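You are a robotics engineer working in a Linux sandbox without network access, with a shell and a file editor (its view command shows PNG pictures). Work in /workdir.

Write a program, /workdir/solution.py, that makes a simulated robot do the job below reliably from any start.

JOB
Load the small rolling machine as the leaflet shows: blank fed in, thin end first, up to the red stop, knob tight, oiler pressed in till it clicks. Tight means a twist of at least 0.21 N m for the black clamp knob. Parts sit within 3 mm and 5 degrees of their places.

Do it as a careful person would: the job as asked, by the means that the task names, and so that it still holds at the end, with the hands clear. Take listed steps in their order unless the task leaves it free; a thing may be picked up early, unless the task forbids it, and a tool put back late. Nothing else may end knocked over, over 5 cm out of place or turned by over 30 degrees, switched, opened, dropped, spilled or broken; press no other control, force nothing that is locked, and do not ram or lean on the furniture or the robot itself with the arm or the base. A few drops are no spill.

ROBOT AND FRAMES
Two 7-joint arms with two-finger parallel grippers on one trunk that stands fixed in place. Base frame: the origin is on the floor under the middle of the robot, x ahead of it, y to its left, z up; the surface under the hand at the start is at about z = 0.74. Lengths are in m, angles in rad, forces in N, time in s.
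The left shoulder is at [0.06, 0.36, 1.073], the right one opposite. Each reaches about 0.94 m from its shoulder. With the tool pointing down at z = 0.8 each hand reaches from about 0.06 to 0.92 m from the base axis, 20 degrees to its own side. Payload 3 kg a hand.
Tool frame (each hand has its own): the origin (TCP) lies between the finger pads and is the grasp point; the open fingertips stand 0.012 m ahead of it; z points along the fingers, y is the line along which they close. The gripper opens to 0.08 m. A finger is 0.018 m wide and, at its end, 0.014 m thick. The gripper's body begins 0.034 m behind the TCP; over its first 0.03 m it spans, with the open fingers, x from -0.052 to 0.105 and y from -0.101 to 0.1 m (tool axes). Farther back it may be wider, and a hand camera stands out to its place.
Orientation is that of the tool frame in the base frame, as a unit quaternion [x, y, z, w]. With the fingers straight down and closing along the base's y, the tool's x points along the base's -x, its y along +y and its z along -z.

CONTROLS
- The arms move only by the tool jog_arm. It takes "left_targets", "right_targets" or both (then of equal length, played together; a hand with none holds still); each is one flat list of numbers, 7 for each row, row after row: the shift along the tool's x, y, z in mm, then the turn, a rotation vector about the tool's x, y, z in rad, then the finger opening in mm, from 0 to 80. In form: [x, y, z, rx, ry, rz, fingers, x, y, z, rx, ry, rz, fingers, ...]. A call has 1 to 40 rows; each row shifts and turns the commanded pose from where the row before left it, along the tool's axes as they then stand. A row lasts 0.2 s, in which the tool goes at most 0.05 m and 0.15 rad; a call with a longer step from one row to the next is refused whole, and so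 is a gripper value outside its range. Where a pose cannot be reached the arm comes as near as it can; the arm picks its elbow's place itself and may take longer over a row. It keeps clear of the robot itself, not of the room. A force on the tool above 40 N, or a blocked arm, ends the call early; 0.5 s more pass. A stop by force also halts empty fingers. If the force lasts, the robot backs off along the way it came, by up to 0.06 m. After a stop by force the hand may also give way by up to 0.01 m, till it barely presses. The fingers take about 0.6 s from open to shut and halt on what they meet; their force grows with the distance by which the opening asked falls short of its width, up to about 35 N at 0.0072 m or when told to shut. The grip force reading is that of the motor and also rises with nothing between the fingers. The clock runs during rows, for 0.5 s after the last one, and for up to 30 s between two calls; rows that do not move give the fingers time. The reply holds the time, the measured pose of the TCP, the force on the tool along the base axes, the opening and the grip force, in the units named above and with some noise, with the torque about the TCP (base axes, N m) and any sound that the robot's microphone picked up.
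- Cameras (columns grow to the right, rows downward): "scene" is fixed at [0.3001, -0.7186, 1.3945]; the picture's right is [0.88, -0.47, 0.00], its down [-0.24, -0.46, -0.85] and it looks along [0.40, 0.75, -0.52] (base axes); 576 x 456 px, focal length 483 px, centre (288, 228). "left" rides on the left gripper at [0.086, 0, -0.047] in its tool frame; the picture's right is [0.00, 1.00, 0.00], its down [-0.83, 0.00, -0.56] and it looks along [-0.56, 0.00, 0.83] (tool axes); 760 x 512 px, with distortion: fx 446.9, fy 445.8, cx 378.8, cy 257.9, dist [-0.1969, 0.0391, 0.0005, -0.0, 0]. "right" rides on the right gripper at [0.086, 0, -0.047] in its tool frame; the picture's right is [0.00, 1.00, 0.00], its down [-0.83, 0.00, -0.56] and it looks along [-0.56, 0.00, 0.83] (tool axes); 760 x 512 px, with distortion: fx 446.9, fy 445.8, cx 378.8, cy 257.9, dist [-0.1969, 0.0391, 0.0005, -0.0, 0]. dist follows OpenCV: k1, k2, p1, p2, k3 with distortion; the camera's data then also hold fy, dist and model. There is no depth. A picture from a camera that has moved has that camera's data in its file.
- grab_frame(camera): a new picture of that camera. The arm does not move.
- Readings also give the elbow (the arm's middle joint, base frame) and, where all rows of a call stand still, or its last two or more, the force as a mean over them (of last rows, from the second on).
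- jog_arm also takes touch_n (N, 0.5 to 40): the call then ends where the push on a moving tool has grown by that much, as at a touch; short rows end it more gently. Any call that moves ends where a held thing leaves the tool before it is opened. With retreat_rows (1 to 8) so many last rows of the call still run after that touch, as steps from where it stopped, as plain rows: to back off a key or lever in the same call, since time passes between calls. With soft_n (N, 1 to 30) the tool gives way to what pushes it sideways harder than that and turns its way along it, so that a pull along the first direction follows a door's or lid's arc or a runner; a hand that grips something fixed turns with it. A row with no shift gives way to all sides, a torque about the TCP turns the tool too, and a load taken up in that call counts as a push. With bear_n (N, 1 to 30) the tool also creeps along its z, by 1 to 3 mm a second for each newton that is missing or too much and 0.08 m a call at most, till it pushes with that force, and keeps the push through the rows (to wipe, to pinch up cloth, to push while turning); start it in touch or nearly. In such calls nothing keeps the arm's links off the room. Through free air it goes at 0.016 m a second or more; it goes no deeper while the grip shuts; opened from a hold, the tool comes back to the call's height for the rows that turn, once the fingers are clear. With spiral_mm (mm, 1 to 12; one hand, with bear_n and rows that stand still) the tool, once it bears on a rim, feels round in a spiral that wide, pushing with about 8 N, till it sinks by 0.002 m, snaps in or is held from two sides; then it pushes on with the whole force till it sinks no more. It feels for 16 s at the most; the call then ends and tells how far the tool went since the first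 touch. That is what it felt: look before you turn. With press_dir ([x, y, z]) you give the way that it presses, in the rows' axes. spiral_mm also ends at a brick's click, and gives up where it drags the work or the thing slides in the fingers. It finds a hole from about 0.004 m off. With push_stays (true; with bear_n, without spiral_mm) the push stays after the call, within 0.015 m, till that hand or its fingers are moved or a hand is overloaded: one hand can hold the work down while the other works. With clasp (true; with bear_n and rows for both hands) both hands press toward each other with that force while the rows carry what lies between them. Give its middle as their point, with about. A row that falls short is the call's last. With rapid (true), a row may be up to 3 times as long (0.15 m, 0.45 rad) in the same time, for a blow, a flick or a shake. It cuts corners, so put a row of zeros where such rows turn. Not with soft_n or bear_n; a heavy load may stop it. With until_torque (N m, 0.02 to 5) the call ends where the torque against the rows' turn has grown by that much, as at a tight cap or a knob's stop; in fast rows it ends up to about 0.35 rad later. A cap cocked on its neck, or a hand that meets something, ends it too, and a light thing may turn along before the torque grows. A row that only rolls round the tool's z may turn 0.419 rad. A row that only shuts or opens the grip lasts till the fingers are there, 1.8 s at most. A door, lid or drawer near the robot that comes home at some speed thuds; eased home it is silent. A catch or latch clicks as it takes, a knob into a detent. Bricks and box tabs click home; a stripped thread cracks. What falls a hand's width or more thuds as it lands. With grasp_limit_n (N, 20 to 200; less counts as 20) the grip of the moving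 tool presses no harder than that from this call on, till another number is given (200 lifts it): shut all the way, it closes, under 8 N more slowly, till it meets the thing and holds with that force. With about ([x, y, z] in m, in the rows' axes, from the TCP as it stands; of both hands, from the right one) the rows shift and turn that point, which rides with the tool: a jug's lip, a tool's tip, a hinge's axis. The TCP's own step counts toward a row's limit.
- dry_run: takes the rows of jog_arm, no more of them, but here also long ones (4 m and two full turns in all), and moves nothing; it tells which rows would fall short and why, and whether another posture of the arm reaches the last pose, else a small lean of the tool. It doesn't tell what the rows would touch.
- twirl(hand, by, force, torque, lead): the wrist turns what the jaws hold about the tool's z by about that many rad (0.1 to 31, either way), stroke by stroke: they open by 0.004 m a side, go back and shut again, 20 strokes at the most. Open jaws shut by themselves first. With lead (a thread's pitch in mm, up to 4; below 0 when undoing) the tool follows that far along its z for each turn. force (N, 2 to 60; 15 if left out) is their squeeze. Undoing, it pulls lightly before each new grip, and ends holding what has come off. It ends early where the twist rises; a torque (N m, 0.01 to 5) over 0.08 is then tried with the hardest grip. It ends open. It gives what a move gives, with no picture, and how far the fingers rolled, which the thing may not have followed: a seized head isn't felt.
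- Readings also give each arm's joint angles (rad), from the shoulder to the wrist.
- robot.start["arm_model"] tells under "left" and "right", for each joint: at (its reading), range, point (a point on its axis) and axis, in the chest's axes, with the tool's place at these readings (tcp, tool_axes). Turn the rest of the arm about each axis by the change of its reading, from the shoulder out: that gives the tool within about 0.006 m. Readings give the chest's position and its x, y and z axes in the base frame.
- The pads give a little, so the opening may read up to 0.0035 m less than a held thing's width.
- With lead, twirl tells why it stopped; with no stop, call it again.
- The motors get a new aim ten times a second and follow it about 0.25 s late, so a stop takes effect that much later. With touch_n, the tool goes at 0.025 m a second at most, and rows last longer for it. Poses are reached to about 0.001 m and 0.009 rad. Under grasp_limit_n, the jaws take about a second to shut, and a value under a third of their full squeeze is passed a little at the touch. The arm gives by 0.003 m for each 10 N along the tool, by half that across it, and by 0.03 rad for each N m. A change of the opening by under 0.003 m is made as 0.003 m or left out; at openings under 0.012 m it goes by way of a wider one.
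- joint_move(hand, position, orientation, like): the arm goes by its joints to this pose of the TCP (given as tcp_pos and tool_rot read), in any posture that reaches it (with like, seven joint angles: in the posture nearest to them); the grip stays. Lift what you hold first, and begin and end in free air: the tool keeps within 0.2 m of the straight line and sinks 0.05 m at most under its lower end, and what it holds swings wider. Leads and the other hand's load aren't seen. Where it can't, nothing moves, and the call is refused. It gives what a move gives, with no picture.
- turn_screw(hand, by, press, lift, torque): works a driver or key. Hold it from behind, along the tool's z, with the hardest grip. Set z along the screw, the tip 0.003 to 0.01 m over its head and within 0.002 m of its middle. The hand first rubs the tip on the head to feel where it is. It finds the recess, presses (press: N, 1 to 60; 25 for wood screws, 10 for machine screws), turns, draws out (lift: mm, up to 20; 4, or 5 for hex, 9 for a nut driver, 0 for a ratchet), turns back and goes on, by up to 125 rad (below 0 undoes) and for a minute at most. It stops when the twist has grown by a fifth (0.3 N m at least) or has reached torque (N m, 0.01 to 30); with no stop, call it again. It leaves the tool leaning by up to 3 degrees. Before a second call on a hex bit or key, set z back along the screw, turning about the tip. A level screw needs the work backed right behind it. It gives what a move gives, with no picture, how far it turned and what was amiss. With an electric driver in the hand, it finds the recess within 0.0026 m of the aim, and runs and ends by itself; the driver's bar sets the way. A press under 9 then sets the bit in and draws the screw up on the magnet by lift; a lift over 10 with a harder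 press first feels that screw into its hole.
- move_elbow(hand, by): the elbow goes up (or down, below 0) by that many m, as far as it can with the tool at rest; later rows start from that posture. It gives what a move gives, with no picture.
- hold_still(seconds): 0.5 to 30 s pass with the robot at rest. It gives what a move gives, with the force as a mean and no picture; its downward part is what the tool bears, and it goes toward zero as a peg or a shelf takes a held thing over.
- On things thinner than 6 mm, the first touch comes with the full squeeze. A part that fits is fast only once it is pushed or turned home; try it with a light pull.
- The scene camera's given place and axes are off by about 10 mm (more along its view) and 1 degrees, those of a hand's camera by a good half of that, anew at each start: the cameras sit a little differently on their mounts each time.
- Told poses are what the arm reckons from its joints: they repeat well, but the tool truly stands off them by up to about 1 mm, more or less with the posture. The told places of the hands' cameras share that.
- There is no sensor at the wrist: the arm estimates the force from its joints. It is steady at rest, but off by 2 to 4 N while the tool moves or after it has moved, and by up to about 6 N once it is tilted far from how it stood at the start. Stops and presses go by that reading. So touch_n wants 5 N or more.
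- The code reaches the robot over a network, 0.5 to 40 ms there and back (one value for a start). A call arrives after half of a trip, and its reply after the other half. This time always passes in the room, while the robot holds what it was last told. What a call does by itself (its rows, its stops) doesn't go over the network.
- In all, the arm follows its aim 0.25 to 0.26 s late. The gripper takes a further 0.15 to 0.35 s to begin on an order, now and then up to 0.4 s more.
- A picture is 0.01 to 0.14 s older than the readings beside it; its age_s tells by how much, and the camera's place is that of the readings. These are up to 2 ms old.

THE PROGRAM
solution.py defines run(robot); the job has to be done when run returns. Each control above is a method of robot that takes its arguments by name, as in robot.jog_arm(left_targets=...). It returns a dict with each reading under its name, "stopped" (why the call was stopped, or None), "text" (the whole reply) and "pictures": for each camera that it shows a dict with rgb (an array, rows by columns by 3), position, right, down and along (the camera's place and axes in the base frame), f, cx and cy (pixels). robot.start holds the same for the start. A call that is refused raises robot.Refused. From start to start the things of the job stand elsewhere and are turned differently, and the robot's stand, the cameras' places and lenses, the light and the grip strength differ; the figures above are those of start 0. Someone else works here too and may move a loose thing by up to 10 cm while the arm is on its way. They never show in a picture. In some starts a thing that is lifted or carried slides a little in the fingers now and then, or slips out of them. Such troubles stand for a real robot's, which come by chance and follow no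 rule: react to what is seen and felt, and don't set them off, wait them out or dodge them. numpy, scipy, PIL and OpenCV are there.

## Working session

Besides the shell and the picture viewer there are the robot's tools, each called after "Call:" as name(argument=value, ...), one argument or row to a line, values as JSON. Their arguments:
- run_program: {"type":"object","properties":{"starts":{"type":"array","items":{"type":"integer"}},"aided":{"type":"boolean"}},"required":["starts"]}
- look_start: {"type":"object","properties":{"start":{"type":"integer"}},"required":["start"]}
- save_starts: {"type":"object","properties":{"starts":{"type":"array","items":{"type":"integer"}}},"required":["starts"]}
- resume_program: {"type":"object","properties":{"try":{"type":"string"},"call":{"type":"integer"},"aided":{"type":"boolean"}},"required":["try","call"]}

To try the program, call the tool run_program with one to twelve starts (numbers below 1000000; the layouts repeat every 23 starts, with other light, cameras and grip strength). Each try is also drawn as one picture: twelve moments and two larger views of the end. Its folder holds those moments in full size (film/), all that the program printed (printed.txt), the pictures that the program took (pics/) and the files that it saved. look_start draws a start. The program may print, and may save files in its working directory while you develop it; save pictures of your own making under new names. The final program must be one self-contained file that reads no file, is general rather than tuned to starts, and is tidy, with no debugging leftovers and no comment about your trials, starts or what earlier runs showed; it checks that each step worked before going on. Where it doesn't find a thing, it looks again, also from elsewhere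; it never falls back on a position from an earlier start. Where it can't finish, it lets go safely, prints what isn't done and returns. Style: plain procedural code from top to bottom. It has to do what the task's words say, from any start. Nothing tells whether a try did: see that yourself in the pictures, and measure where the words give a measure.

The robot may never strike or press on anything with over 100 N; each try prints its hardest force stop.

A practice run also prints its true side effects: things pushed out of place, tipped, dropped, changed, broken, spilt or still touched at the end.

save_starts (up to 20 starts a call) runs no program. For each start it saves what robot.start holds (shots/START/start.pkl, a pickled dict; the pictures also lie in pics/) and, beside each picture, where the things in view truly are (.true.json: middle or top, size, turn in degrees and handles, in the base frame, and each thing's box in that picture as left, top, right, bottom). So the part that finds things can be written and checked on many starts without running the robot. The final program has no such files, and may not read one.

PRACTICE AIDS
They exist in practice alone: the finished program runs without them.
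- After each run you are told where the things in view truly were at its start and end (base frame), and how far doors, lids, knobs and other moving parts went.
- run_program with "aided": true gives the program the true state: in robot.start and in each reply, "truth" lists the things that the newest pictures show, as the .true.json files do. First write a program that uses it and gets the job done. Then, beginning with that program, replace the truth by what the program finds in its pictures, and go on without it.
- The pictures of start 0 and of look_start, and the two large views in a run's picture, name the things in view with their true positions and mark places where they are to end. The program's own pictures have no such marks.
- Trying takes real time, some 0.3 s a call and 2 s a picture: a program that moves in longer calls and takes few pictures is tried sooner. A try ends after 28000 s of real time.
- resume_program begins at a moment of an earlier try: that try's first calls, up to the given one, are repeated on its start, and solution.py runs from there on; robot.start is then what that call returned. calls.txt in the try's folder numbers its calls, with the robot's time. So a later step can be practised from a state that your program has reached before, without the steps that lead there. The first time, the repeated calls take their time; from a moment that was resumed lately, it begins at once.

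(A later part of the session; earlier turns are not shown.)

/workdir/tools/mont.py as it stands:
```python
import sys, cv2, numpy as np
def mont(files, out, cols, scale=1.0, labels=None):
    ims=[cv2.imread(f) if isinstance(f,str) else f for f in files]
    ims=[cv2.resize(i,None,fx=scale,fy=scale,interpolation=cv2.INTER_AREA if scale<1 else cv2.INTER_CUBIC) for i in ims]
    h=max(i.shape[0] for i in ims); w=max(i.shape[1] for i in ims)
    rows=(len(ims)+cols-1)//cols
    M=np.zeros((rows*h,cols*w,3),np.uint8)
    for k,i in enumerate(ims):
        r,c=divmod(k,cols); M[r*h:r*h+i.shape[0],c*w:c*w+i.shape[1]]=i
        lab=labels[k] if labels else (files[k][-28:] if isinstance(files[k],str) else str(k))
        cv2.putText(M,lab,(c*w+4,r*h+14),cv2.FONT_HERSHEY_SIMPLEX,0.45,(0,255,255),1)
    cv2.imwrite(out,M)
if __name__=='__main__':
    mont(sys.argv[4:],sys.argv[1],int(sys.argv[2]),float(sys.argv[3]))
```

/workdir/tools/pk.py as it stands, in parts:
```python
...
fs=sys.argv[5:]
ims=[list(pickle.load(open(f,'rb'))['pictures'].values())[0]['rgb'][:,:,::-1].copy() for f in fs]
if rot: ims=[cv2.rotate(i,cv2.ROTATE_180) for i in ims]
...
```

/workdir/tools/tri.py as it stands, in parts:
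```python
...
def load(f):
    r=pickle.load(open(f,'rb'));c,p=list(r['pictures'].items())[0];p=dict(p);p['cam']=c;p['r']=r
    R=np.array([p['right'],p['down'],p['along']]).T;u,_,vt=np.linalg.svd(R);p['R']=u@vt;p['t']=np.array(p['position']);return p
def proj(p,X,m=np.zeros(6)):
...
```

View /workdir/view/a.png

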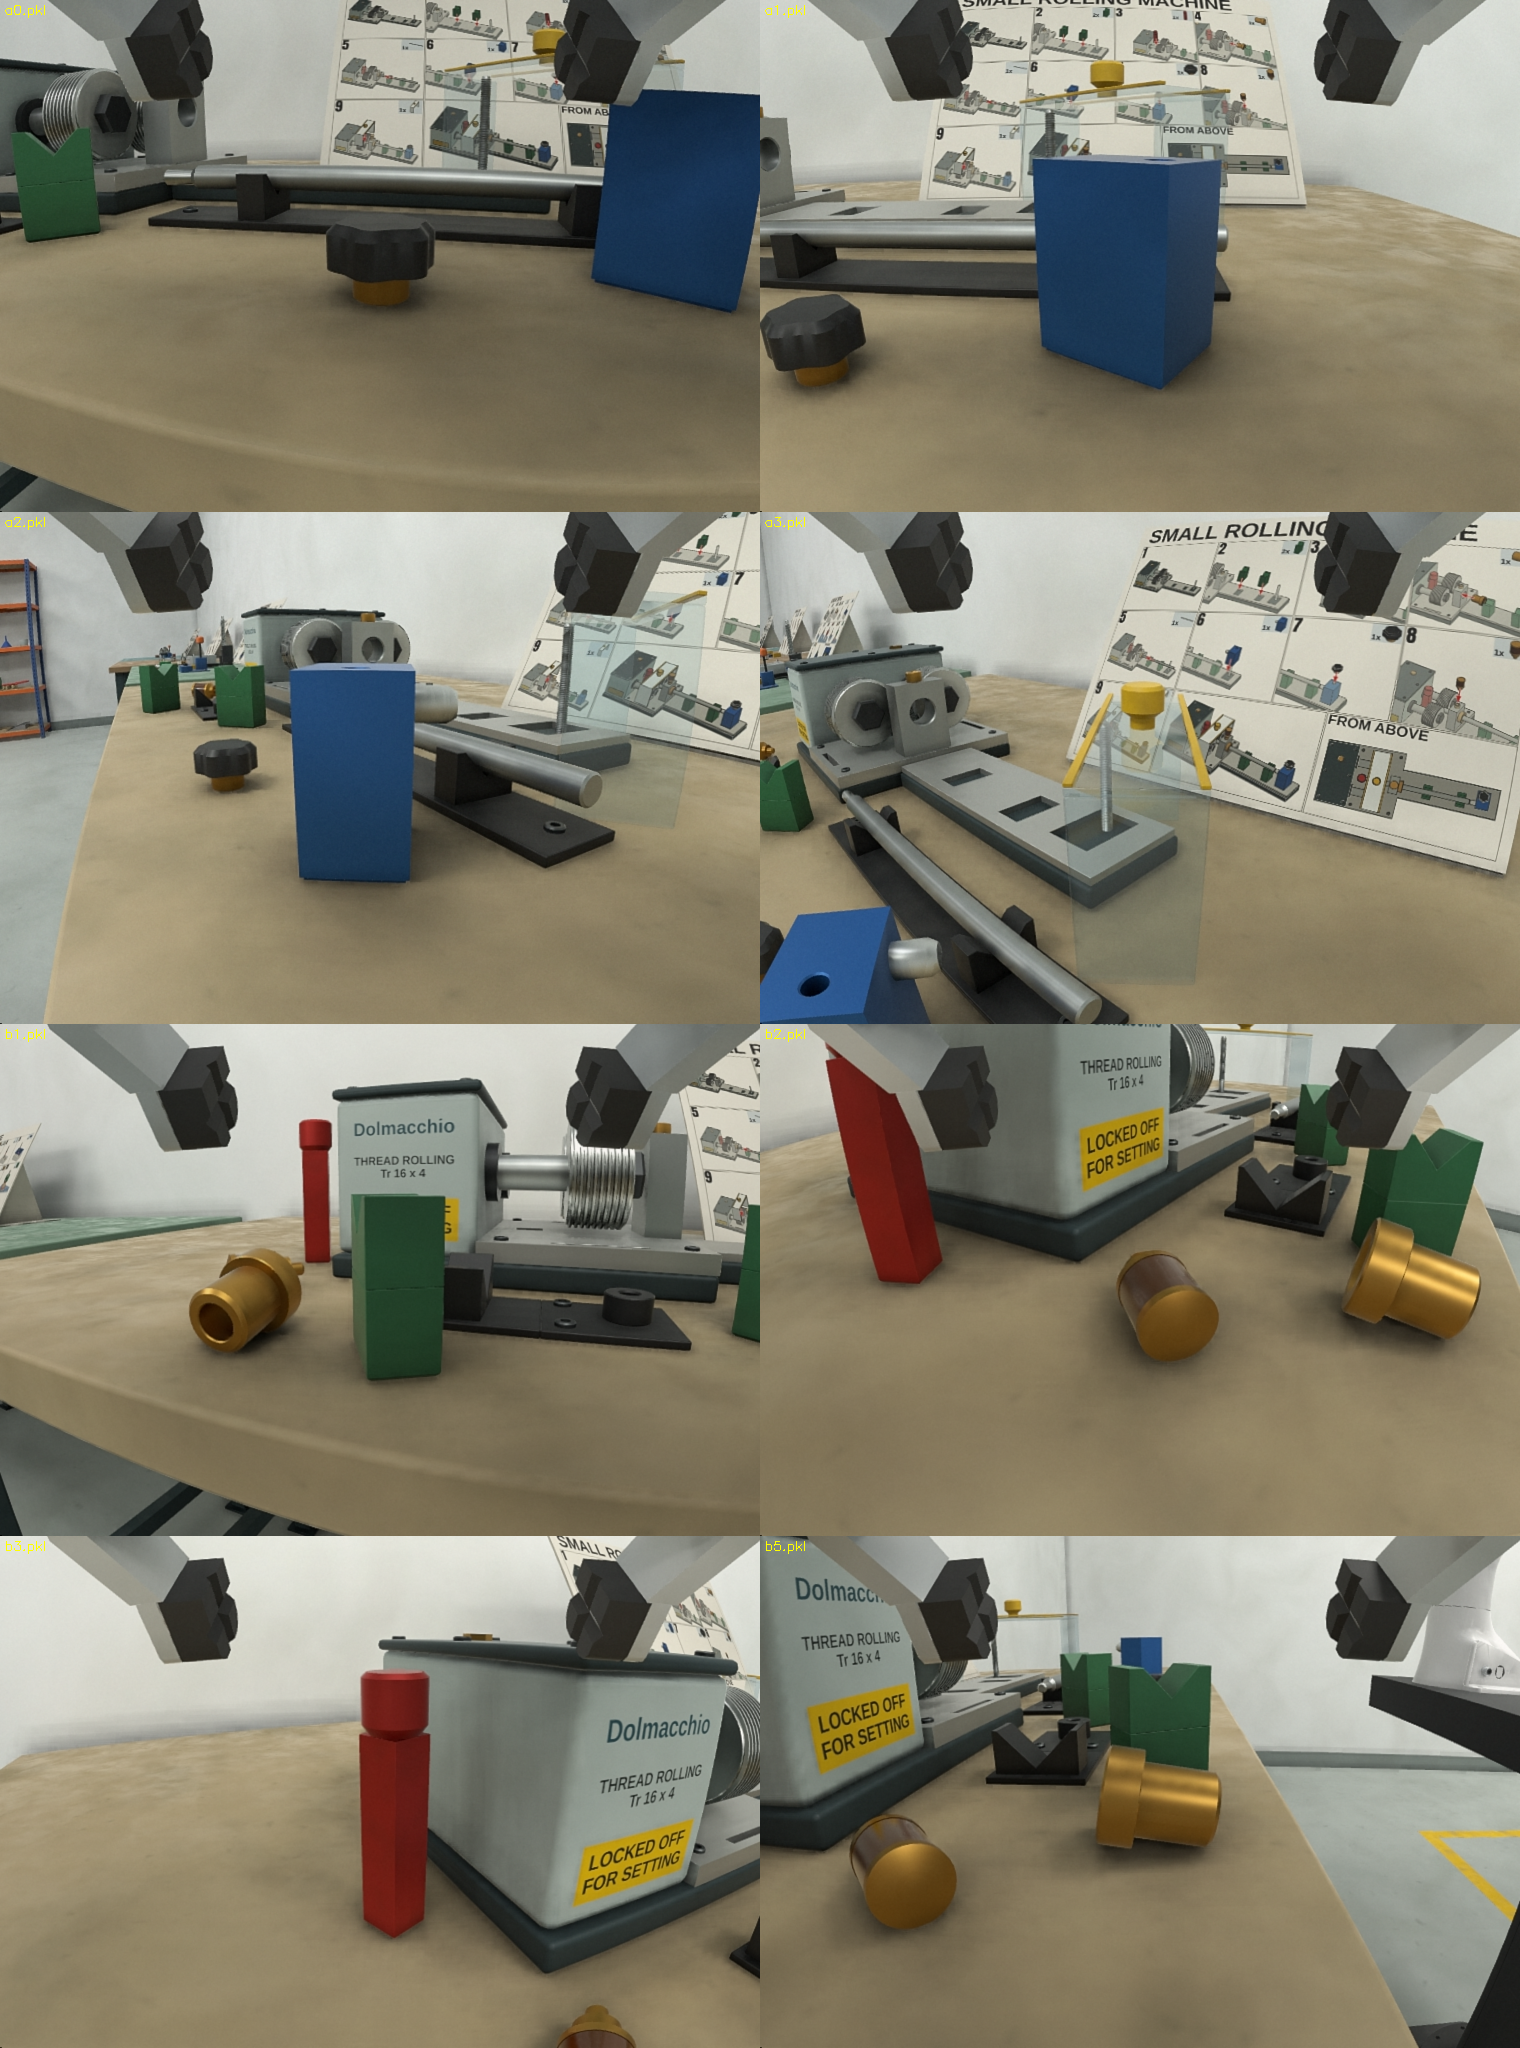

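View /workdir/view/h.png

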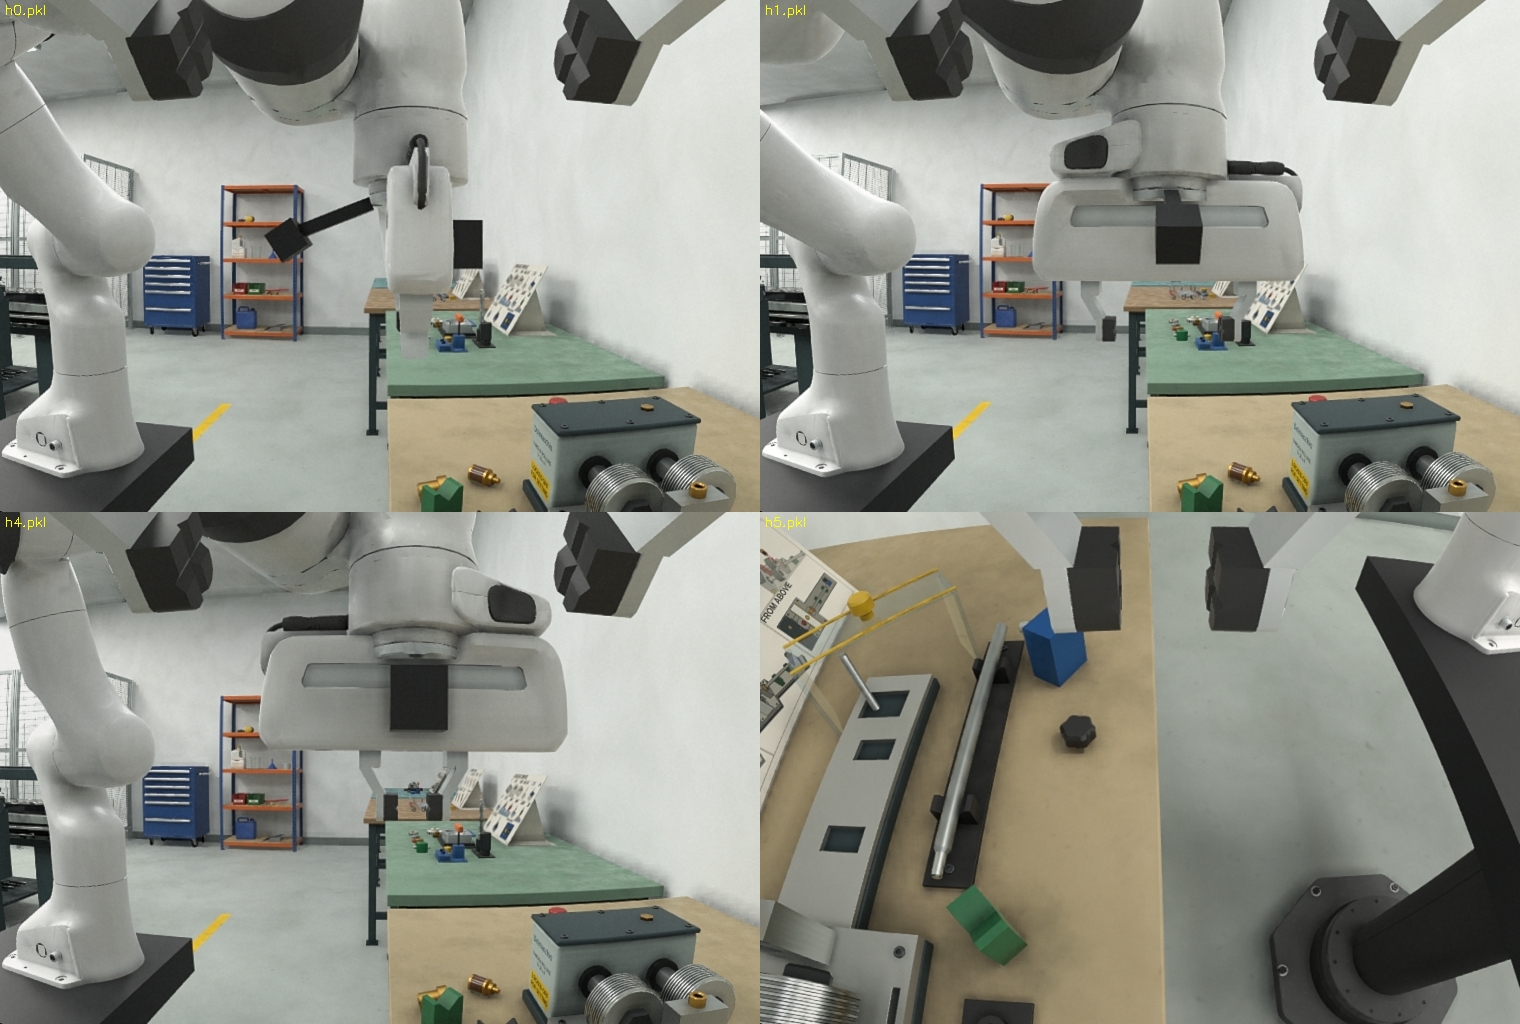

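```bash
cd /workdir; mkdir -p src; cat > src/10_geom.py <<'E'
import cv2
import numpy as np
from scipy import ndimage
from scipy.spatial import ConvexHull
from scipy.spatial.transform import Rotation

# ---------------------------------------------------------------- poses (4 x 4, lengths in mm)

EX, EY, EZ = np.eye(3)


def unit(v):
    return np.asarray(v, float) / np.linalg.norm(v)


def frame(place=(0, 0, 0), axes=np.eye(3)):
    pose = np.eye(4)
    pose[:3, :3], pose[:3, 3] = axes, place
    return pose


def shift(x, y, z):
    return frame((x, y, z))


def rot(vector):
    return cv2.Rodrigues(np.asarray(vector, float).copy())[0]


def rotvec(axes):
    return Rotation.from_matrix(axes[:3, :3]).as_rotvec()


def turn(axis, degrees):
    return frame(axes=rot(unit(axis) * np.radians(degrees)))


def inv(pose):
    return frame(-pose[:3, :3].T @ pose[:3, 3], pose[:3, :3].T)


def carry(pose, points):
    return np.asarray(points, float) @ pose[:3, :3].T + pose[:3, 3]


def nudged(pose, step):
    """The pose after a shift and a turn (six numbers) in its own axes."""
    return pose @ frame(step[:3], rot(step[3:]))


def raised(pose, by):
    return shift(0, 0, by) @ pose


def angle_between(a, b):
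    return np.degrees(np.arccos(np.clip(unit(a) @ unit(b), -1, 1)))


def upright(pose, own_axis, direction):
    """The pose turned about its origin, by the least angle, till its own axis has that direction."""
    now = pose[:3, :3] @ own_axis
    axis = np.cross(now, direction)
    if np.linalg.norm(axis) < 1e-9:
        return pose.copy()
    return frame(pose[:3, 3], turn(axis, angle_between(now, direction))[:3, :3] @ pose[:3, :3])


# ---------------------------------------------------------------- shapes made of convex solids

def solid(corners, fitted=True):
    """A convex solid. The edges of a fitted one are looked for in the pictures."""
    corners = np.asarray(corners, float)
    hull = ConvexHull(corners)
    edges = []
    for i, triangle in enumerate(hull.simplices):
        for k, j in enumerate(hull.neighbors[i]):
            a, b = hull.equations[i, :3], hull.equations[j, :3]
            if fitted and j > i and a @ b < 0.99999:
                edges.append((*corners[np.delete(triangle, k)], a, b))
    first = np.unique(hull.equations.round(4) + 0.0, axis=0, return_index=True)[1]
    return {"corners": corners, "planes": hull.equations[first], "edges": edges,
            "triangles": corners[hull.simplices]}


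def block(x0, x1, y0, y1, z0, z1, fitted=True):
    return solid([(x, y, z) for x in (x0, x1) for y in (y0, y1) for z in (z0, z1)], fitted)


def prism(outline, y0, y1, fitted=True):
    """An outline in x and z, drawn out along y."""
    return solid([(x, y, z) for x, z in outline for y in (y0, y1)], fitted)


def ring(centre, axis, radius, count=24):
    u = unit(np.cross(axis, EX if abs(axis[0]) < 0.9 else EY))
    angles = np.arange(count) * 2 * np.pi / count
    return centre + radius * (np.outer(np.cos(angles), u) + np.outer(np.sin(angles), np.cross(axis, u)))


def lathe(origin, axis, profile, fitted=True, count=24):
    """A turned solid; the profile lists (distance along the axis, radius)."""
    return solid(np.vstack([ring(np.add(origin, axis * s), axis, r, count) for s, r in profile]), fitted)


def vee(x, half, notch, apex, y0, y1, z0, z1, fitted=True):
    """The two halves of a block with a V notch along y."""
    return [prism([(x, z0), (x + s * half, z0), (x + s * half, z1), (x + s * notch, z1), (x, apex)], y0, y1, fitted)
            for s in (-1, 1)]


def mark(points, normal):
    """A closed line on a face: the rim of a pocket, a hole or a screw head."""
    points = np.asarray(points, float)
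    return [(a, b, normal, normal) for a, b in zip(points, np.roll(points, -1, 0))]


def pocket(x, y, z, dx, dy):
    return mark([(x + a * dx / 2, y + b * dy / 2, z) for a, b in ((-1, -1), (1, -1), (1, 1), (-1, 1))], EZ)


def hole(centre, axis, radius):
    return mark(ring(np.array(centre, float), axis, radius, 16), axis)


def depth_in(model, points):
    """How deep each point lies in the model's solids; below 0 outside them."""
    over = points @ model["planes"][:, :3].T + model["planes"][:, 3]
    return -np.maximum.reduceat(over, model["firsts"], axis=1).min(1)


def make_model(solids, marks=(), spacing=2.0):
    """Gathers solids into one rigid thing, with points spread along its edges and over its faces."""
    model = {"solids": solids, "planes": np.vstack([s["planes"] for s in solids]),
             "firsts": np.cumsum([0] + [len(s["planes"]) for s in solids[:-1]]),
             "corners": np.vstack([s["corners"] for s in solids])}
    low, high = model["corners"].min(0), model["corners"].max(0)
    model["middle"], model["radius"] = (low + high) / 2, np.linalg.norm(high - low) / 2
    rows = [np.zeros((0, 13))]
    for source, edges in enumerate([s["edges"] for s in solids] + list(marks)):
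        for a, b, n1, n2 in edges:
            count = max(1, round(np.linalg.norm(b - a) / spacing))
            at = a + np.outer((np.arange(count) + 0.5) / count, b - a)
            rows.append(np.hstack([at, np.tile([*unit(b - a), *n1, *n2, source], (count, 1))]))
    rows = np.vstack(rows)
    at, n1, n2 = rows[:, :3], rows[:, 6:9], rows[:, 9:12]
    cosine = (n1 * n2).sum(1, keepdims=True)
    bend = np.maximum(np.sqrt(np.maximum(1 - cosine ** 2, 0)), 1e-6)
    keep = depth_in(model, at) < 0.2
    for a, b in ((n1, n2), (n2, n1)):
        beyond = at + 0.4 * (b - a * cosine) / bend
        flush = (depth_in(model, beyond - 0.05 * a) > 0) & (depth_in(model, beyond + 0.05 * a) < 0)
        keep &= ~flush | (bend[:, 0] < 0.01)
    rows = rows[keep]
    model.update(at=rows[:, :3], way=rows[:, 3:6], n1=rows[:, 6:9], n2=rows[:, 9:12], source=rows[:, 12],
                 sharp=((cosine[:, 0] < 0.85) | (bend[:, 0] < 0.01))[keep])
    return model


def skin(solids, spacing):
    """Points spread over the faces of some solids."""
    points = []
    for a, b, c in np.vstack([s["triangles"] for s in solids]):
        n = int(np.ceil(max(np.linalg.norm(b - a), np.linalg.norm(c - a), np.linalg.norm(c - b)) / spacing * 1.5))
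        u, v = np.nonzero(np.add.outer(np.arange(n + 1), np.arange(n + 1)) <= n)
        points.append(a + np.outer(u / n, b - a) + np.outer(v / n, c - a))
    points = np.vstack(points)
    return points[np.unique(np.round(points / spacing), axis=0, return_index=True)[1]]


def hidden_by(model, pose, points, eye, slack=0.4):
    """Which points the model hides from the eye."""
    back = inv(pose)
    points, eye = carry(back, points), carry(back, eye)
    rays = points - eye
    length = np.linalg.norm(rays, axis=1)
    hidden = np.zeros(len(points), bool)
    for part in model["solids"]:
        if "ball" not in part:
            middle = part["corners"].mean(0)
            part["ball"] = middle, np.linalg.norm(part["corners"] - middle, axis=1).max()
        to_middle = part["ball"][0] - eye
        along = rays @ to_middle / length
        near = np.nonzero((to_middle @ to_middle - along ** 2 < part["ball"][1] ** 2) & ~hidden
                          & (along - part["ball"][1] < length))[0]
        if len(near):
            rate = rays[near] @ part["planes"][:, :3].T
            rate[np.abs(rate) < 1e-9] = 1e-9
            meet = -(part["planes"][:, :3] @ eye + part["planes"][:, 3] + slack) / rate
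            enter = np.where(rate < 0, meet, 0).max(1)
            hidden[near] = np.maximum(enter, 0) < np.where(rate > 0, meet, 1).min(1).clip(max=1)
    return hidden


E
cat > src/20_models.py <<'E'
# ---------------------------------------------------------------- the things of the job
# The machine's frame lies on the bench top; its y is the way in which the blank is fed.

AXIS_Z, FLOOR_Z = 68.0, 14.0          # heights of the feed axis and of all pockets' floors
RAIL_Z, PLATE_Z = 22.0, 28.0
REST_YS = (-102.0, -198.0)
STUD = np.array([22.0, -258.0, 92.0])
SOCKET = np.array([0.0, -6.0, 108.0])
STOP_Y, GUARD_Y, HOLDER_Y = 89.0, 45.0, -18.0

MACHINE = make_model([
    block(-41, 41, -300, -22, 0, FLOOR_Z, False),
    block(-40, 40, -300, -22, FLOOR_Z, RAIL_Z),
    block(-98, 98, -22, 210, 0, FLOOR_Z, False),
    block(-96, 96, -22, 116, FLOOR_Z, PLATE_Z),
    block(-90, 90, 118, 208, FLOOR_Z, 118, False),
    block(-93, 93, 116, 210, 118, 123),
    block(-26, 26, HOLDER_Y, 6, PLATE_Z, 101),
    lathe(SOCKET, EZ, [(-7, 7.5), (0, 7.5)]),
    lathe(STUD, EZ, [(-78, 4), (0, 4)]),
    *[lathe((x, 0, AXIS_Z), EY, profile, True) for x in (-42, 42)
      for profile in ([(25, 34), (65, 34)], [(65, 10), (110, 10)], [(110, 17), (118, 17)], [(17, 14), (25, 14)])],
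    block(-121, -79, -370, -70, 0, 4),
    *vee(-100, 15, 10, 16, -127, -113, 4, 26), *vee(-100, 15, 10, 16, -327, -313, 4, 26),
    block(-181, -129, 17, 129, 0, 4),
    lathe((-155, 38, 0), EZ, [(4, 10), (14, 10)]),
    *vee(-155, 20, 16, 8, 100, 120, 4, 24),
], [
    *[pocket(0, y, RAIL_Z, 41, 25) for y in REST_YS], pocket(11, STUD[1], RAIL_Z, 51, 37),
    pocket(0, STOP_Y, PLATE_Z, 21, 21), *[pocket(x, GUARD_Y, PLATE_Z, 6, 57) for x in (-86.5, 86.5)],
    hole((0, HOLDER_Y, AXIS_Z), -EY, 14), hole((0, 6, AXIS_Z), EY, 14), hole(SOCKET, EZ, 4),
    *[hole((x, y, PLATE_Z + 1), EZ, 4.5) for x in (-84, 84) for y in (-10, 103)],
], 3.0)

# Each part's z is its axis or its upright; standing parts have their origin under the foot.
MODELS = {
    "rest": make_model(vee(0, 20, 13, 44, -12, 12, 0, 57)),
    "stop": make_model([block(-10, 10, -10, 10, 0, 90), lathe((0, 0, 0), EZ, [(90, 11), (92, 13), (110, 13), (112, 11)])]),
    "bush": make_model([lathe((0, 0, 0), EZ, [(-11, 17), (0, 17)]), lathe((0, 0, 0), EZ, [(0, 13), (25, 13), (27, 11.5)])]),
    "blank": make_model([lathe((0, 0, 0), EZ, [(-150, 7), (128, 7), (131, 5)]), lathe((0, 0, 0), EZ, [(131, 5), (150, 5)])]),
    "pusher": make_model([block(-25, 25, -18, 18, 0, 68), lathe((-11, 0, 54), EY, [(18, 7), (35, 7)])], [hole((11, 0, 68), EZ, 5)]),
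    "knob": make_model([lathe((0, 0, 0), EZ, [(0, 8), (10, 8)]), lathe((0, 0, 0), EZ, [(10, 16), (24, 16)], count=6)]),
    "oiler": make_model([lathe((0, 0, 0), EZ, [(0, 3.5), (9, 3.5)]), lathe((0, 0, 0), EZ, [(9, 6), (15, 6)]),
                         lathe((0, 0, 0), EZ, [(15, 11), (42, 11)]), lathe((0, 0, 0), EZ, [(42, 12), (46, 12)])]),
    "guard": make_model([block(-89, 89, -28, -25, 104, 106), block(-89, 89, 25, 28, 104, 106),
                         lathe((0, 0, 0), EZ, [(106, 7), (114, 7)]), lathe((0, 0, 0), EZ, [(114, 12), (126, 12)]),
                         ], [mark([(x, -28, 0), (x, 28, 0), (x, 28, 104), (x, -28, 104)], EX*s) for x in (-87, 87) for s in (-1,1)]),
}

E
cat > src/30_see.py <<'E'
# ---------------------------------------------------------------- pictures

MOUNT = {"left": np.eye(4), "right": np.eye(4)}       # how each camera truly sits, against how it is told


def make_view(hand, reply):
    picture = reply["pictures"][hand]
    u, _, vt = np.linalg.svd(np.array([picture["right"], picture["down"], picture["along"]], float).T)
    rgb = cv2.GaussianBlur(picture["rgb"].astype(np.float32), (0, 0), 0.7)
    level = np.log(rgb + 25)
    gx, gy = (cv2.Sobel(level, cv2.CV_32F, *d, scale=1 / 8) for d in ((1, 0), (0, 1)))
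    return {"hand": hand, "told": frame(np.array(picture["position"]) * 1000, u @ vt), "off": np.eye(4),
            "focal": np.array([picture["f"], picture.get("fy", picture["f"])]),
            "centre": np.array([picture["cx"], picture["cy"]]), "dist": np.array(picture["dist"], float),
            "rgb": rgb, "slopes": np.dstack([(gx * gx).mean(2), (gx * gy).mean(2), (gy * gy).mean(2)])}


def camera(view):
    return view["told"] @ MOUNT[view["hand"]] @ view["off"]


def project(view, points):
    """The pixels of these points, and which of them lie in the picture."""
    local = carry(inv(camera(view)), points)
    depth = np.maximum(local[..., 2], 1.0)
    x, y = (local[..., 0] / depth).clip(-1.5, 1.5), (local[..., 1] / depth).clip(-1.5, 1.5)
    k1, k2, p1, p2, k3 = view["dist"]
    r2 = x * x + y * y
    bulge = 1 + r2 * (k1 + r2 * (k2 + r2 * k3))
    pixels = np.stack([x * bulge + 2 * p1 * x * y + p2 * (r2 + 2 * x * x),
                       y * bulge + 2 * p2 * x * y + p1 * (r2 + 2 * y * y)], -1) * view["focal"] + view["centre"]
    inside = (local[..., 2] > 20) & (pixels > 4).all(-1) & (pixels < np.array(view["rgb"].shape[1::-1]) - 5).all(-1)
    return pixels, inside


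def sample(image, pixels):
    flat = pixels.reshape(-1, 2).astype(np.float32)
    padded = np.resize(flat, (len(flat) // 1024 + 1, 1024, 2)) if len(flat) else np.zeros((1, 1, 2), np.float32)
    values = cv2.remap(image, padded, None, cv2.INTER_LINEAR, borderMode=cv2.BORDER_REPLICATE)
    return values.reshape(-1, *image.shape[2:])[:len(flat)].reshape(pixels.shape[:-1] + image.shape[2:])


def seen_edges(model, pose, view, others):
    """The model's edge points that this view shows: their numbers, places, pixels and normals in the picture."""
    eye = camera(view)[:3, 3]
    to_eye = carry(inv(pose), eye) - model["at"]
    front1, front2 = (to_eye * model["n1"]).sum(1) > 0, (to_eye * model["n2"]).sum(1) > 0
    index = np.nonzero((front1 != front2) | (model["sharp"] & front1))[0]
    points = carry(pose, model["at"][index])
    pixels, keep = project(view, points)
    for other, other_pose in [(model, pose)] + others:
        keep[keep] = ~hidden_by(other, other_pose, points[keep], eye)
    index, points, pixels = index[keep], points[keep], pixels[keep]
    way = project(view, points + model["way"][index] @ pose[:3, :3].T)[0] - pixels
    normals = way[:, ::-1] * (1, -1) / (np.linalg.norm(way, axis=1, keepdims=True) + 1e-9)
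    return index, points, pixels, normals


def edge_strength(view, pixels, normals):
    xx, xy, yy = np.moveaxis(sample(view["slopes"], pixels), -1, 0)
    nx, ny = normals[..., 0], normals[..., 1]
    across = np.maximum(xx * nx * nx + 2 * xy * nx * ny + yy * ny * ny, 0)
    return np.sqrt(across) - np.sqrt(np.maximum(xx + yy - across, 0))


def match_edges(model, pose, view, others, reach):
    """Looks across each edge point, up to reach pixels, for the edge in the picture.

    Gives the points, the pixels by which a shift of each would move it, its offset and a weight."""
    index, points, pixels, normals = seen_edges(model, pose, view, others)
    steps = np.arange(-reach - 1.0, reach + 2)
    strength = edge_strength(view, pixels[:, None] + steps[:, None] * normals[:, None], normals[:, None])
    before, here, after = strength[:, :-2], strength[:, 1:-1], strength[:, 2:]
    merit = np.where((here > before) & (here >= after), np.sqrt(here.clip(0, 0.15)), 0)
    best = (merit * np.exp(-(steps[1:-1] / reach) ** 2)).argmax(1)
    pick = np.arange(len(best)), best
    bend = np.minimum(before[pick] - 2 * here[pick] + after[pick], -1e-9)
    offset = steps[1:-1][best] + (0.5 * (before[pick] - after[pick]) / bend).clip(-0.5, 0.5)
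    weight = np.where(merit[pick] > 0, ((here[pick] - 0.008) / 0.03).clip(0, 1), 0)
    slope = np.stack([((project(view, points + e)[0] - pixels) * normals).sum(1) for e in np.eye(3)], 1)
    return {"index": index, "points": points, "slope": slope, "offset": offset, "weight": weight}


def twist_rows(found, pose):
    """How the offsets change as the points shift along and turn about the axes of that pose."""
    axes = pose[:3, :3]
    return np.hstack([found["slope"] @ axes, np.cross(found["points"] - pose[:3, 3], found["slope"]) @ axes])


def robust_step(rows, offset, weight, stiffness, drift, scale):
    """The step that removes the offsets, held back by a spring to where the fit began; strays count little."""
    step = np.zeros(rows.shape[1])
    for _ in range(4):
        w = weight / (1 + ((offset - rows @ step) / scale) ** 2) ** 2
        step = np.linalg.solve((rows.T * w) @ rows + np.diag(stiffness), rows.T @ (w * offset) - stiffness * drift)
    return step


def calibrate(machine, views, reaches, others=()):
    """Fits the machine's pose, both cameras' mounts and each view's small error of pose together."""
    hands = list(MOUNT)
    spread = np.r_[50, 50, 3, 1e-4, 1e-4, 0.1, np.tile([5, 5, 5, 0.012, 0.012, 0.012], 2),
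                   np.tile([0.4, 0.4, 0.4, 5e-4, 5e-4, 5e-4], len(views))]
    for reach in reaches:
        rows, offset, weight = [], [], []
        for i, view in enumerate(views):
            found = match_edges(MACHINE, machine, view, list(others) + view.get("fingers", []), reach)
            row = np.zeros((len(found["offset"]), len(spread)))
            k = 6 + 6 * hands.index(view["hand"])
            row[:, :6] = twist_rows(found, machine)
            row[:, k:k + 6] = row[:, 18 + 6 * i:24 + 6 * i] = -twist_rows(found, camera(view))
            rows.append(row), offset.append(found["offset"]), weight.append(found["weight"])
        drift = np.concatenate([np.zeros(6)] + [np.r_[p[:3, 3], rotvec(p)]
                                                for p in [MOUNT[h] for h in hands] + [v["off"] for v in views]])
        step = robust_step(np.vstack(rows), np.concatenate(offset), 0.2 * np.concatenate(weight),
                           spread ** -2.0, drift, 0.5 + reach / 3).reshape(-1, 6)
        machine = nudged(machine, step[0])
        for hand, change in zip(hands, step[1:3]):
            MOUNT[hand] = nudged(MOUNT[hand], change)
        for view, change in zip(views, step[3:]):
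            view["off"] = nudged(view["off"], change)
    return machine


def refine(model, pose, views, others, spread, reaches, axes=np.eye(3), pivot=None):
    """Fits a thing's pose to the pictures; spread tells how far it may be off along and about these axes."""
    origin = frame(carry(pose, model["middle"]) if pivot is None else pivot, axes)
    drift = np.zeros(6)
    for reach in reaches:
        found = [match_edges(model, pose, v, others + v.get("fingers", []), reach) for v in views]
        step = robust_step(np.vstack([twist_rows(f, origin) for f in found]),
                           np.concatenate([f["offset"] for f in found]),
                           0.3 * np.concatenate([f["weight"] for f in found]),
                           np.asarray(spread, float) ** -2, drift, 0.5 + reach / 3)
        moved = nudged(origin, step)
        pose, origin, drift = moved @ inv(origin) @ pose, frame(moved[:3, 3], axes), drift + step
    return pose


E
cat > tools/dims.py <<'E'
import sys,pickle,glob
src=''.join(open(f).read() for f in sorted(glob.glob('/workdir/src/[123]*.py')))
exec(src)
sys.path.insert(0,'/workdir/tools')
from mont import mont
np.set_printoptions(suppress=True,precision=2,linewidth=170)
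V={}
for f in sorted(glob.glob('/workdir/runs/004_start19/*.pkl')+glob.glob('/workdir/runs/005_start19/[ab]*.pkl')):
    r=pickle.load(open(f,'rb'));V[f[-6:-4]]=make_view(list(r['pictures'])[0],r)
MOUNT['right']=nudged(np.eye(4),np.array([-0.1,-0.8,1.9,0.0043,0.0055,-0.0101]))
MOUNT['left']=nudged(np.eye(4),np.array([5.9,1.7,-2.2,-0.0118,0.0034,0.0064]))
M=shift(785.5,100,740)
def overlay(v,things,z=1,box=None):
    im=cv2.resize(v['rgb'].clip(0,255).astype(np.uint8)[:,:,::-1],None,fx=z,fy=z,interpolation=cv2.INTER_CUBIC)
    for k,(m,p) in enumerate(things):
        _,_,px,n=seen_edges(m,p,v,things[:k]+things[k+1:])
        for a in px: cv2.circle(im,tuple(np.round(((a+0.5)*z-0.5)*16).astype(int)),12,(255,0,255),-1,cv2.LINE_AA,4)
    if box is not None: im=im[max(0,box[1]*z):box[3]*z,max(0,box[0]*z):box[2]*z]
    return im
def affine(model,pose,views,others=[],reach=3):
    F=[match_edges(model,pose,v,others,reach) for v in views]
    idx=np.concatenate([f['index'] for f in F]);g=np.vstack([f['slope'] for f in F])@pose[:3,:3];o=np.concatenate([f['offset'] for f in F]);w=np.concatenate([f['weight'] for f in F])
    for s in np.unique(model['source']):
        allp=model['at'][model['source']==s]
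        if s<len(model['solids']): allp=model['solids'][int(s)]['corners']
        lo,hi=allp.min(0),allp.max(0);k=model['source'][idx]==s
        if k.sum()<5: continue
        t=np.where(hi-lo>0.01,(model['at'][idx[k]]-lo)/np.maximum(hi-lo,0.01),0.5)
        rows=np.hstack([g[k]*(1-t),g[k]*t]);st=robust_step(rows,o[k],w[k],np.ones(6)*0.5,np.zeros(6),1.0)
        rem=np.abs(o[k]-rows@st);print(int(s),'lo',lo,'hi',hi,'->',(lo+st[:3]).round(1),(hi+st[3:]).round(1),'n',k.sum(),'in %.2f'%np.mean((rem<0.7)&(w[k]>0.3)))
E
cat > /tmp/a.py <<'E'
exec(open('/workdir/tools/dims.py').read())
import time;t=time.time()
vs=list(V.values())
M=calibrate(M,vs,[6,4,3,2,2]);print(time.time()-t,M[:3,3],np.degrees(rotvec(M)))
for h in MOUNT: print(h,MOUNT[h][:3,3],np.degrees(rotvec(MOUNT[h])))
print(np.array([v['off'][:3,3] for v in vs]).T)
affine(MACHINE,M,vs,reach=4)
mont([overlay(V[n],[(MACHINE,M)]) for n in ['l2','l5','r3','b1']],'/workdir/view/o.png',2)
E
python3 /tmp/a.py
```

```text
1.9993741512298584 [785.69  99.93 739.86] [0.   0.   0.03]
left [ 5.3   2.48 -2.23] [-0.58  0.38  0.5 ]
right [-0.89 -0.92  2.43] [ 0.21  0.53 -0.6 ]
[[-0.26 -0.3   0.45 -0.21 -0.2   0.09 -0.13 -0.22  0.14  0.28 -0.27  0.38 -0.26 -0.13  0.04  0.09  0.15 -0.21  0.56 -0.19 -0.07 -0.01  0.32 -0.21  0.19]
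 [ 0.04  0.17 -0.61  0.04 -0.22 -0.03  0.3  -0.38 -0.13  0.48  0.28  0.21  0.17 -0.22 -0.05 -0.12 -0.08 -0.16 -0.07  0.02 -0.18  0.5   0.21 -0.33  0.17]
 [-0.25 -0.32 -0.07  0.04  0.1   0.11  0.18 -0.3   0.06  0.38  0.08  0.03  0.17  0.12 -0.15 -0.15  0.06 -0.29  0.18  0.01  0.13 -0.28  0.03  0.06  0.07]]
1 lo [ -40. -300.   14.] hi [ 40. -22.  22.] -> [ -39.6 -300.    13.2] [ 41.9 -22.   22.1] n 5222 in 0.20
3 lo [-96. -22.  14.] hi [ 96. 116.  28.] -> [-96.  -23.   13.4] [ 96.2 116.2  28.2] n 3849 in 0.51
5 lo [-93. 116. 118.] hi [ 93. 210. 123.] -> [-93.1 115.9 117.8] [ 93.  209.9 123. ] n 3278 in 0.51
6 lo [-26. -18.  28.] hi [ 26.   6. 101.] -> [-25.9 -19.2  28.2] [ 26.3   6.5 100.5] n 2161 in 0.57
7 lo [ -7.5 -13.5 101. ] hi [  7.5   1.5 108. ] -> [ -7.6 -14.  100.9] [  7.9   1.5 108.8] n 528 in 0.45
8 lo [  18. -262.   14.] hi [  26. -254.   92.] -> [  18.6 -261.4   14. ] [  26.5 -254.3   91.8] n 774 in 0.49
9 lo [-76.  25.  34.] hi [ -8.  65. 102.] -> [-76.5  25.4  33.7] [ -8.1  64.3 102.7] n 2071 in 0.21
10 lo [-52.  65.  58.] hi [-32. 110.  78.] -> [-52.1  65.8  57.9] [-31.6 109.9  77.4] n 437 in 0.27
11 lo [-59. 110.  51.] hi [-25. 118.  85.] -> [-60.2 109.3  50.6] [-23.8 117.7  85.6] n 343 in 0.22
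12 lo [-56.  17.  54.] hi [-28.  25.  82.] -> [-56.7  16.6  55.2] [-27.9  24.7  82.7] n 446 in 0.30
13 lo [ 8. 25. 34.] hi [ 76.  65. 102.] -> [ 8.2 25.5 34.7] [ 77.4  63.9 102.8] n 1136 in 0.32
14 lo [32. 65. 58.] hi [ 52. 110.  78.] -> [32.4 64.1 59.7] [ 49.2 109.4  78.9] n 356 in 0.38
15 lo [ 25. 110.  51.] hi [ 59. 118.  85.] -> [ 24.7 109.3  51.7] [ 57.9 117.4  85.8] n 321 in 0.25
16 lo [28. 17. 54.] hi [56. 25. 82.] -> [28.5 16.7 54.6] [57.2 25.  81.7] n 162 in 0.26
17 lo [-121. -370.    0.] hi [-79. -70.   4.] -> [-121.8 -369.5    0.4] [-78.4 -69.9   4.4] n 4450 in 0.50
18 lo [-115. -127.    4.] hi [-100. -113.   26.] -> [-115.3 -127.1    3.1] [ -99.6 -112.6   26.5] n 775 in 0.13
19 lo [-100. -127.    4.] hi [ -85. -113.   26.] -> [ -99.6 -127.     4.1] [ -85.3 -112.7   26.3] n 739 in 0.13
20 lo [-115. -327.    4.] hi [-100. -313.   26.] -> [-114.9 -327.1    3.7] [ -99.6 -313.1   26. ] n 557 in 0.06
21 lo [-100. -327.    4.] hi [ -85. -313.   26.] -> [-100.2 -327.4    4. ] [ -85.5 -313.4   26.2] n 496 in 0.10
22 lo [-181.   17.    0.] hi [-129.  129.    4.] -> [-181.1   16.9    1. ] [-129.   129.1    3.7] n 2334 in 0.58
23 lo [-165.   28.    4.] hi [-145.   48.   14.] -> [-165.8   28.3    4.5] [-144.6   49.2   15.1] n 651 in 0.38
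24 lo [-175.  100.    4.] hi [-155.  120.   24.] -> [-175.4  100.5    4.1] [-155.3  122.6   24.5] n 708 in 0.23
25 lo [-155.  100.    4.] hi [-135.  120.   24.] -> [-155.2  100.3    4. ] [-134.2  121.9   23.9] n 879 in 0.17
26 lo [ -20.5 -114.5   22. ] hi [ 20.5 -89.5  22. ] -> [ -20.2 -114.2   21.9] [ 20.  -89.4  21.9] n 901 in 0.68
27 lo [ -20.5 -210.5   22. ] hi [  20.5 -185.5   22. ] -> [ -20.6 -210.2   22. ] [  19.9 -185.6   22. ] n 744 in 0.76
28 lo [ -14.5 -276.5   22. ] hi [  36.5 -239.5   22. ] -> [ -14.5 -276.2   22.1] [  35.7 -239.5   22.1] n 772 in 0.69
29 lo [-10.5  78.5  28. ] hi [10.5 99.5 28. ] -> [-10.   78.6  28.1] [10.3 99.4 28.1] n 228 in 0.54
30 lo [-89.5  16.5  28. ] hi [-83.5  73.5  28. ] -> [-89.4  16.1  28.1] [-83.7  73.6  28.1] n 853 in 0.73
31 lo [83.5 16.5 28. ] hi [89.5 73.5 28. ] -> [83.4 15.6 28.2] [89.4 73.4 28.2] n 253 in 0.65
32 lo [-13.73 -18.    54.27] hi [ 13.73 -18.    81.73] -> [-13.2 -18.5  54.7] [ 13.5 -18.5  83.3] n 308 in 0.37
33 lo [-13.73   6.    54.27] hi [13.73  6.   81.73] -> [-12.9   6.2  55. ] [13.9  6.2 82.3] n 164 in 0.54
34 lo [ -3.85  -9.85 108.  ] hi [  3.85  -2.15 108.  ] -> [ -4.2 -10.2 108.4] [  4.5  -2.  108.4] n 192 in 0.46
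35 lo [-88.33 -14.33  29.  ] hi [-79.67  -5.67  29.  ] -> [-88.4 -14.2  28.5] [-79.5  -4.8  28.5] n 338 in 0.51
36 lo [-88.33  98.67  29.  ] hi [-79.67 107.33  29.  ] -> [-88.4  98.7  28.6] [-79.3 107.7  28.6] n 270 in 0.62
37 lo [ 79.67 -14.33  29.  ] hi [88.33 -5.67 29.  ] -> [ 79.7 -14.   28.5] [88.7 -5.2 28.5] n 212 in 0.60
38 lo [79.67 98.67 29.  ] hi [ 88.33 107.33  29.  ] -> [79.2 98.8 29.6] [ 88.3 107.4  29.6] n 86 in 0.69
```

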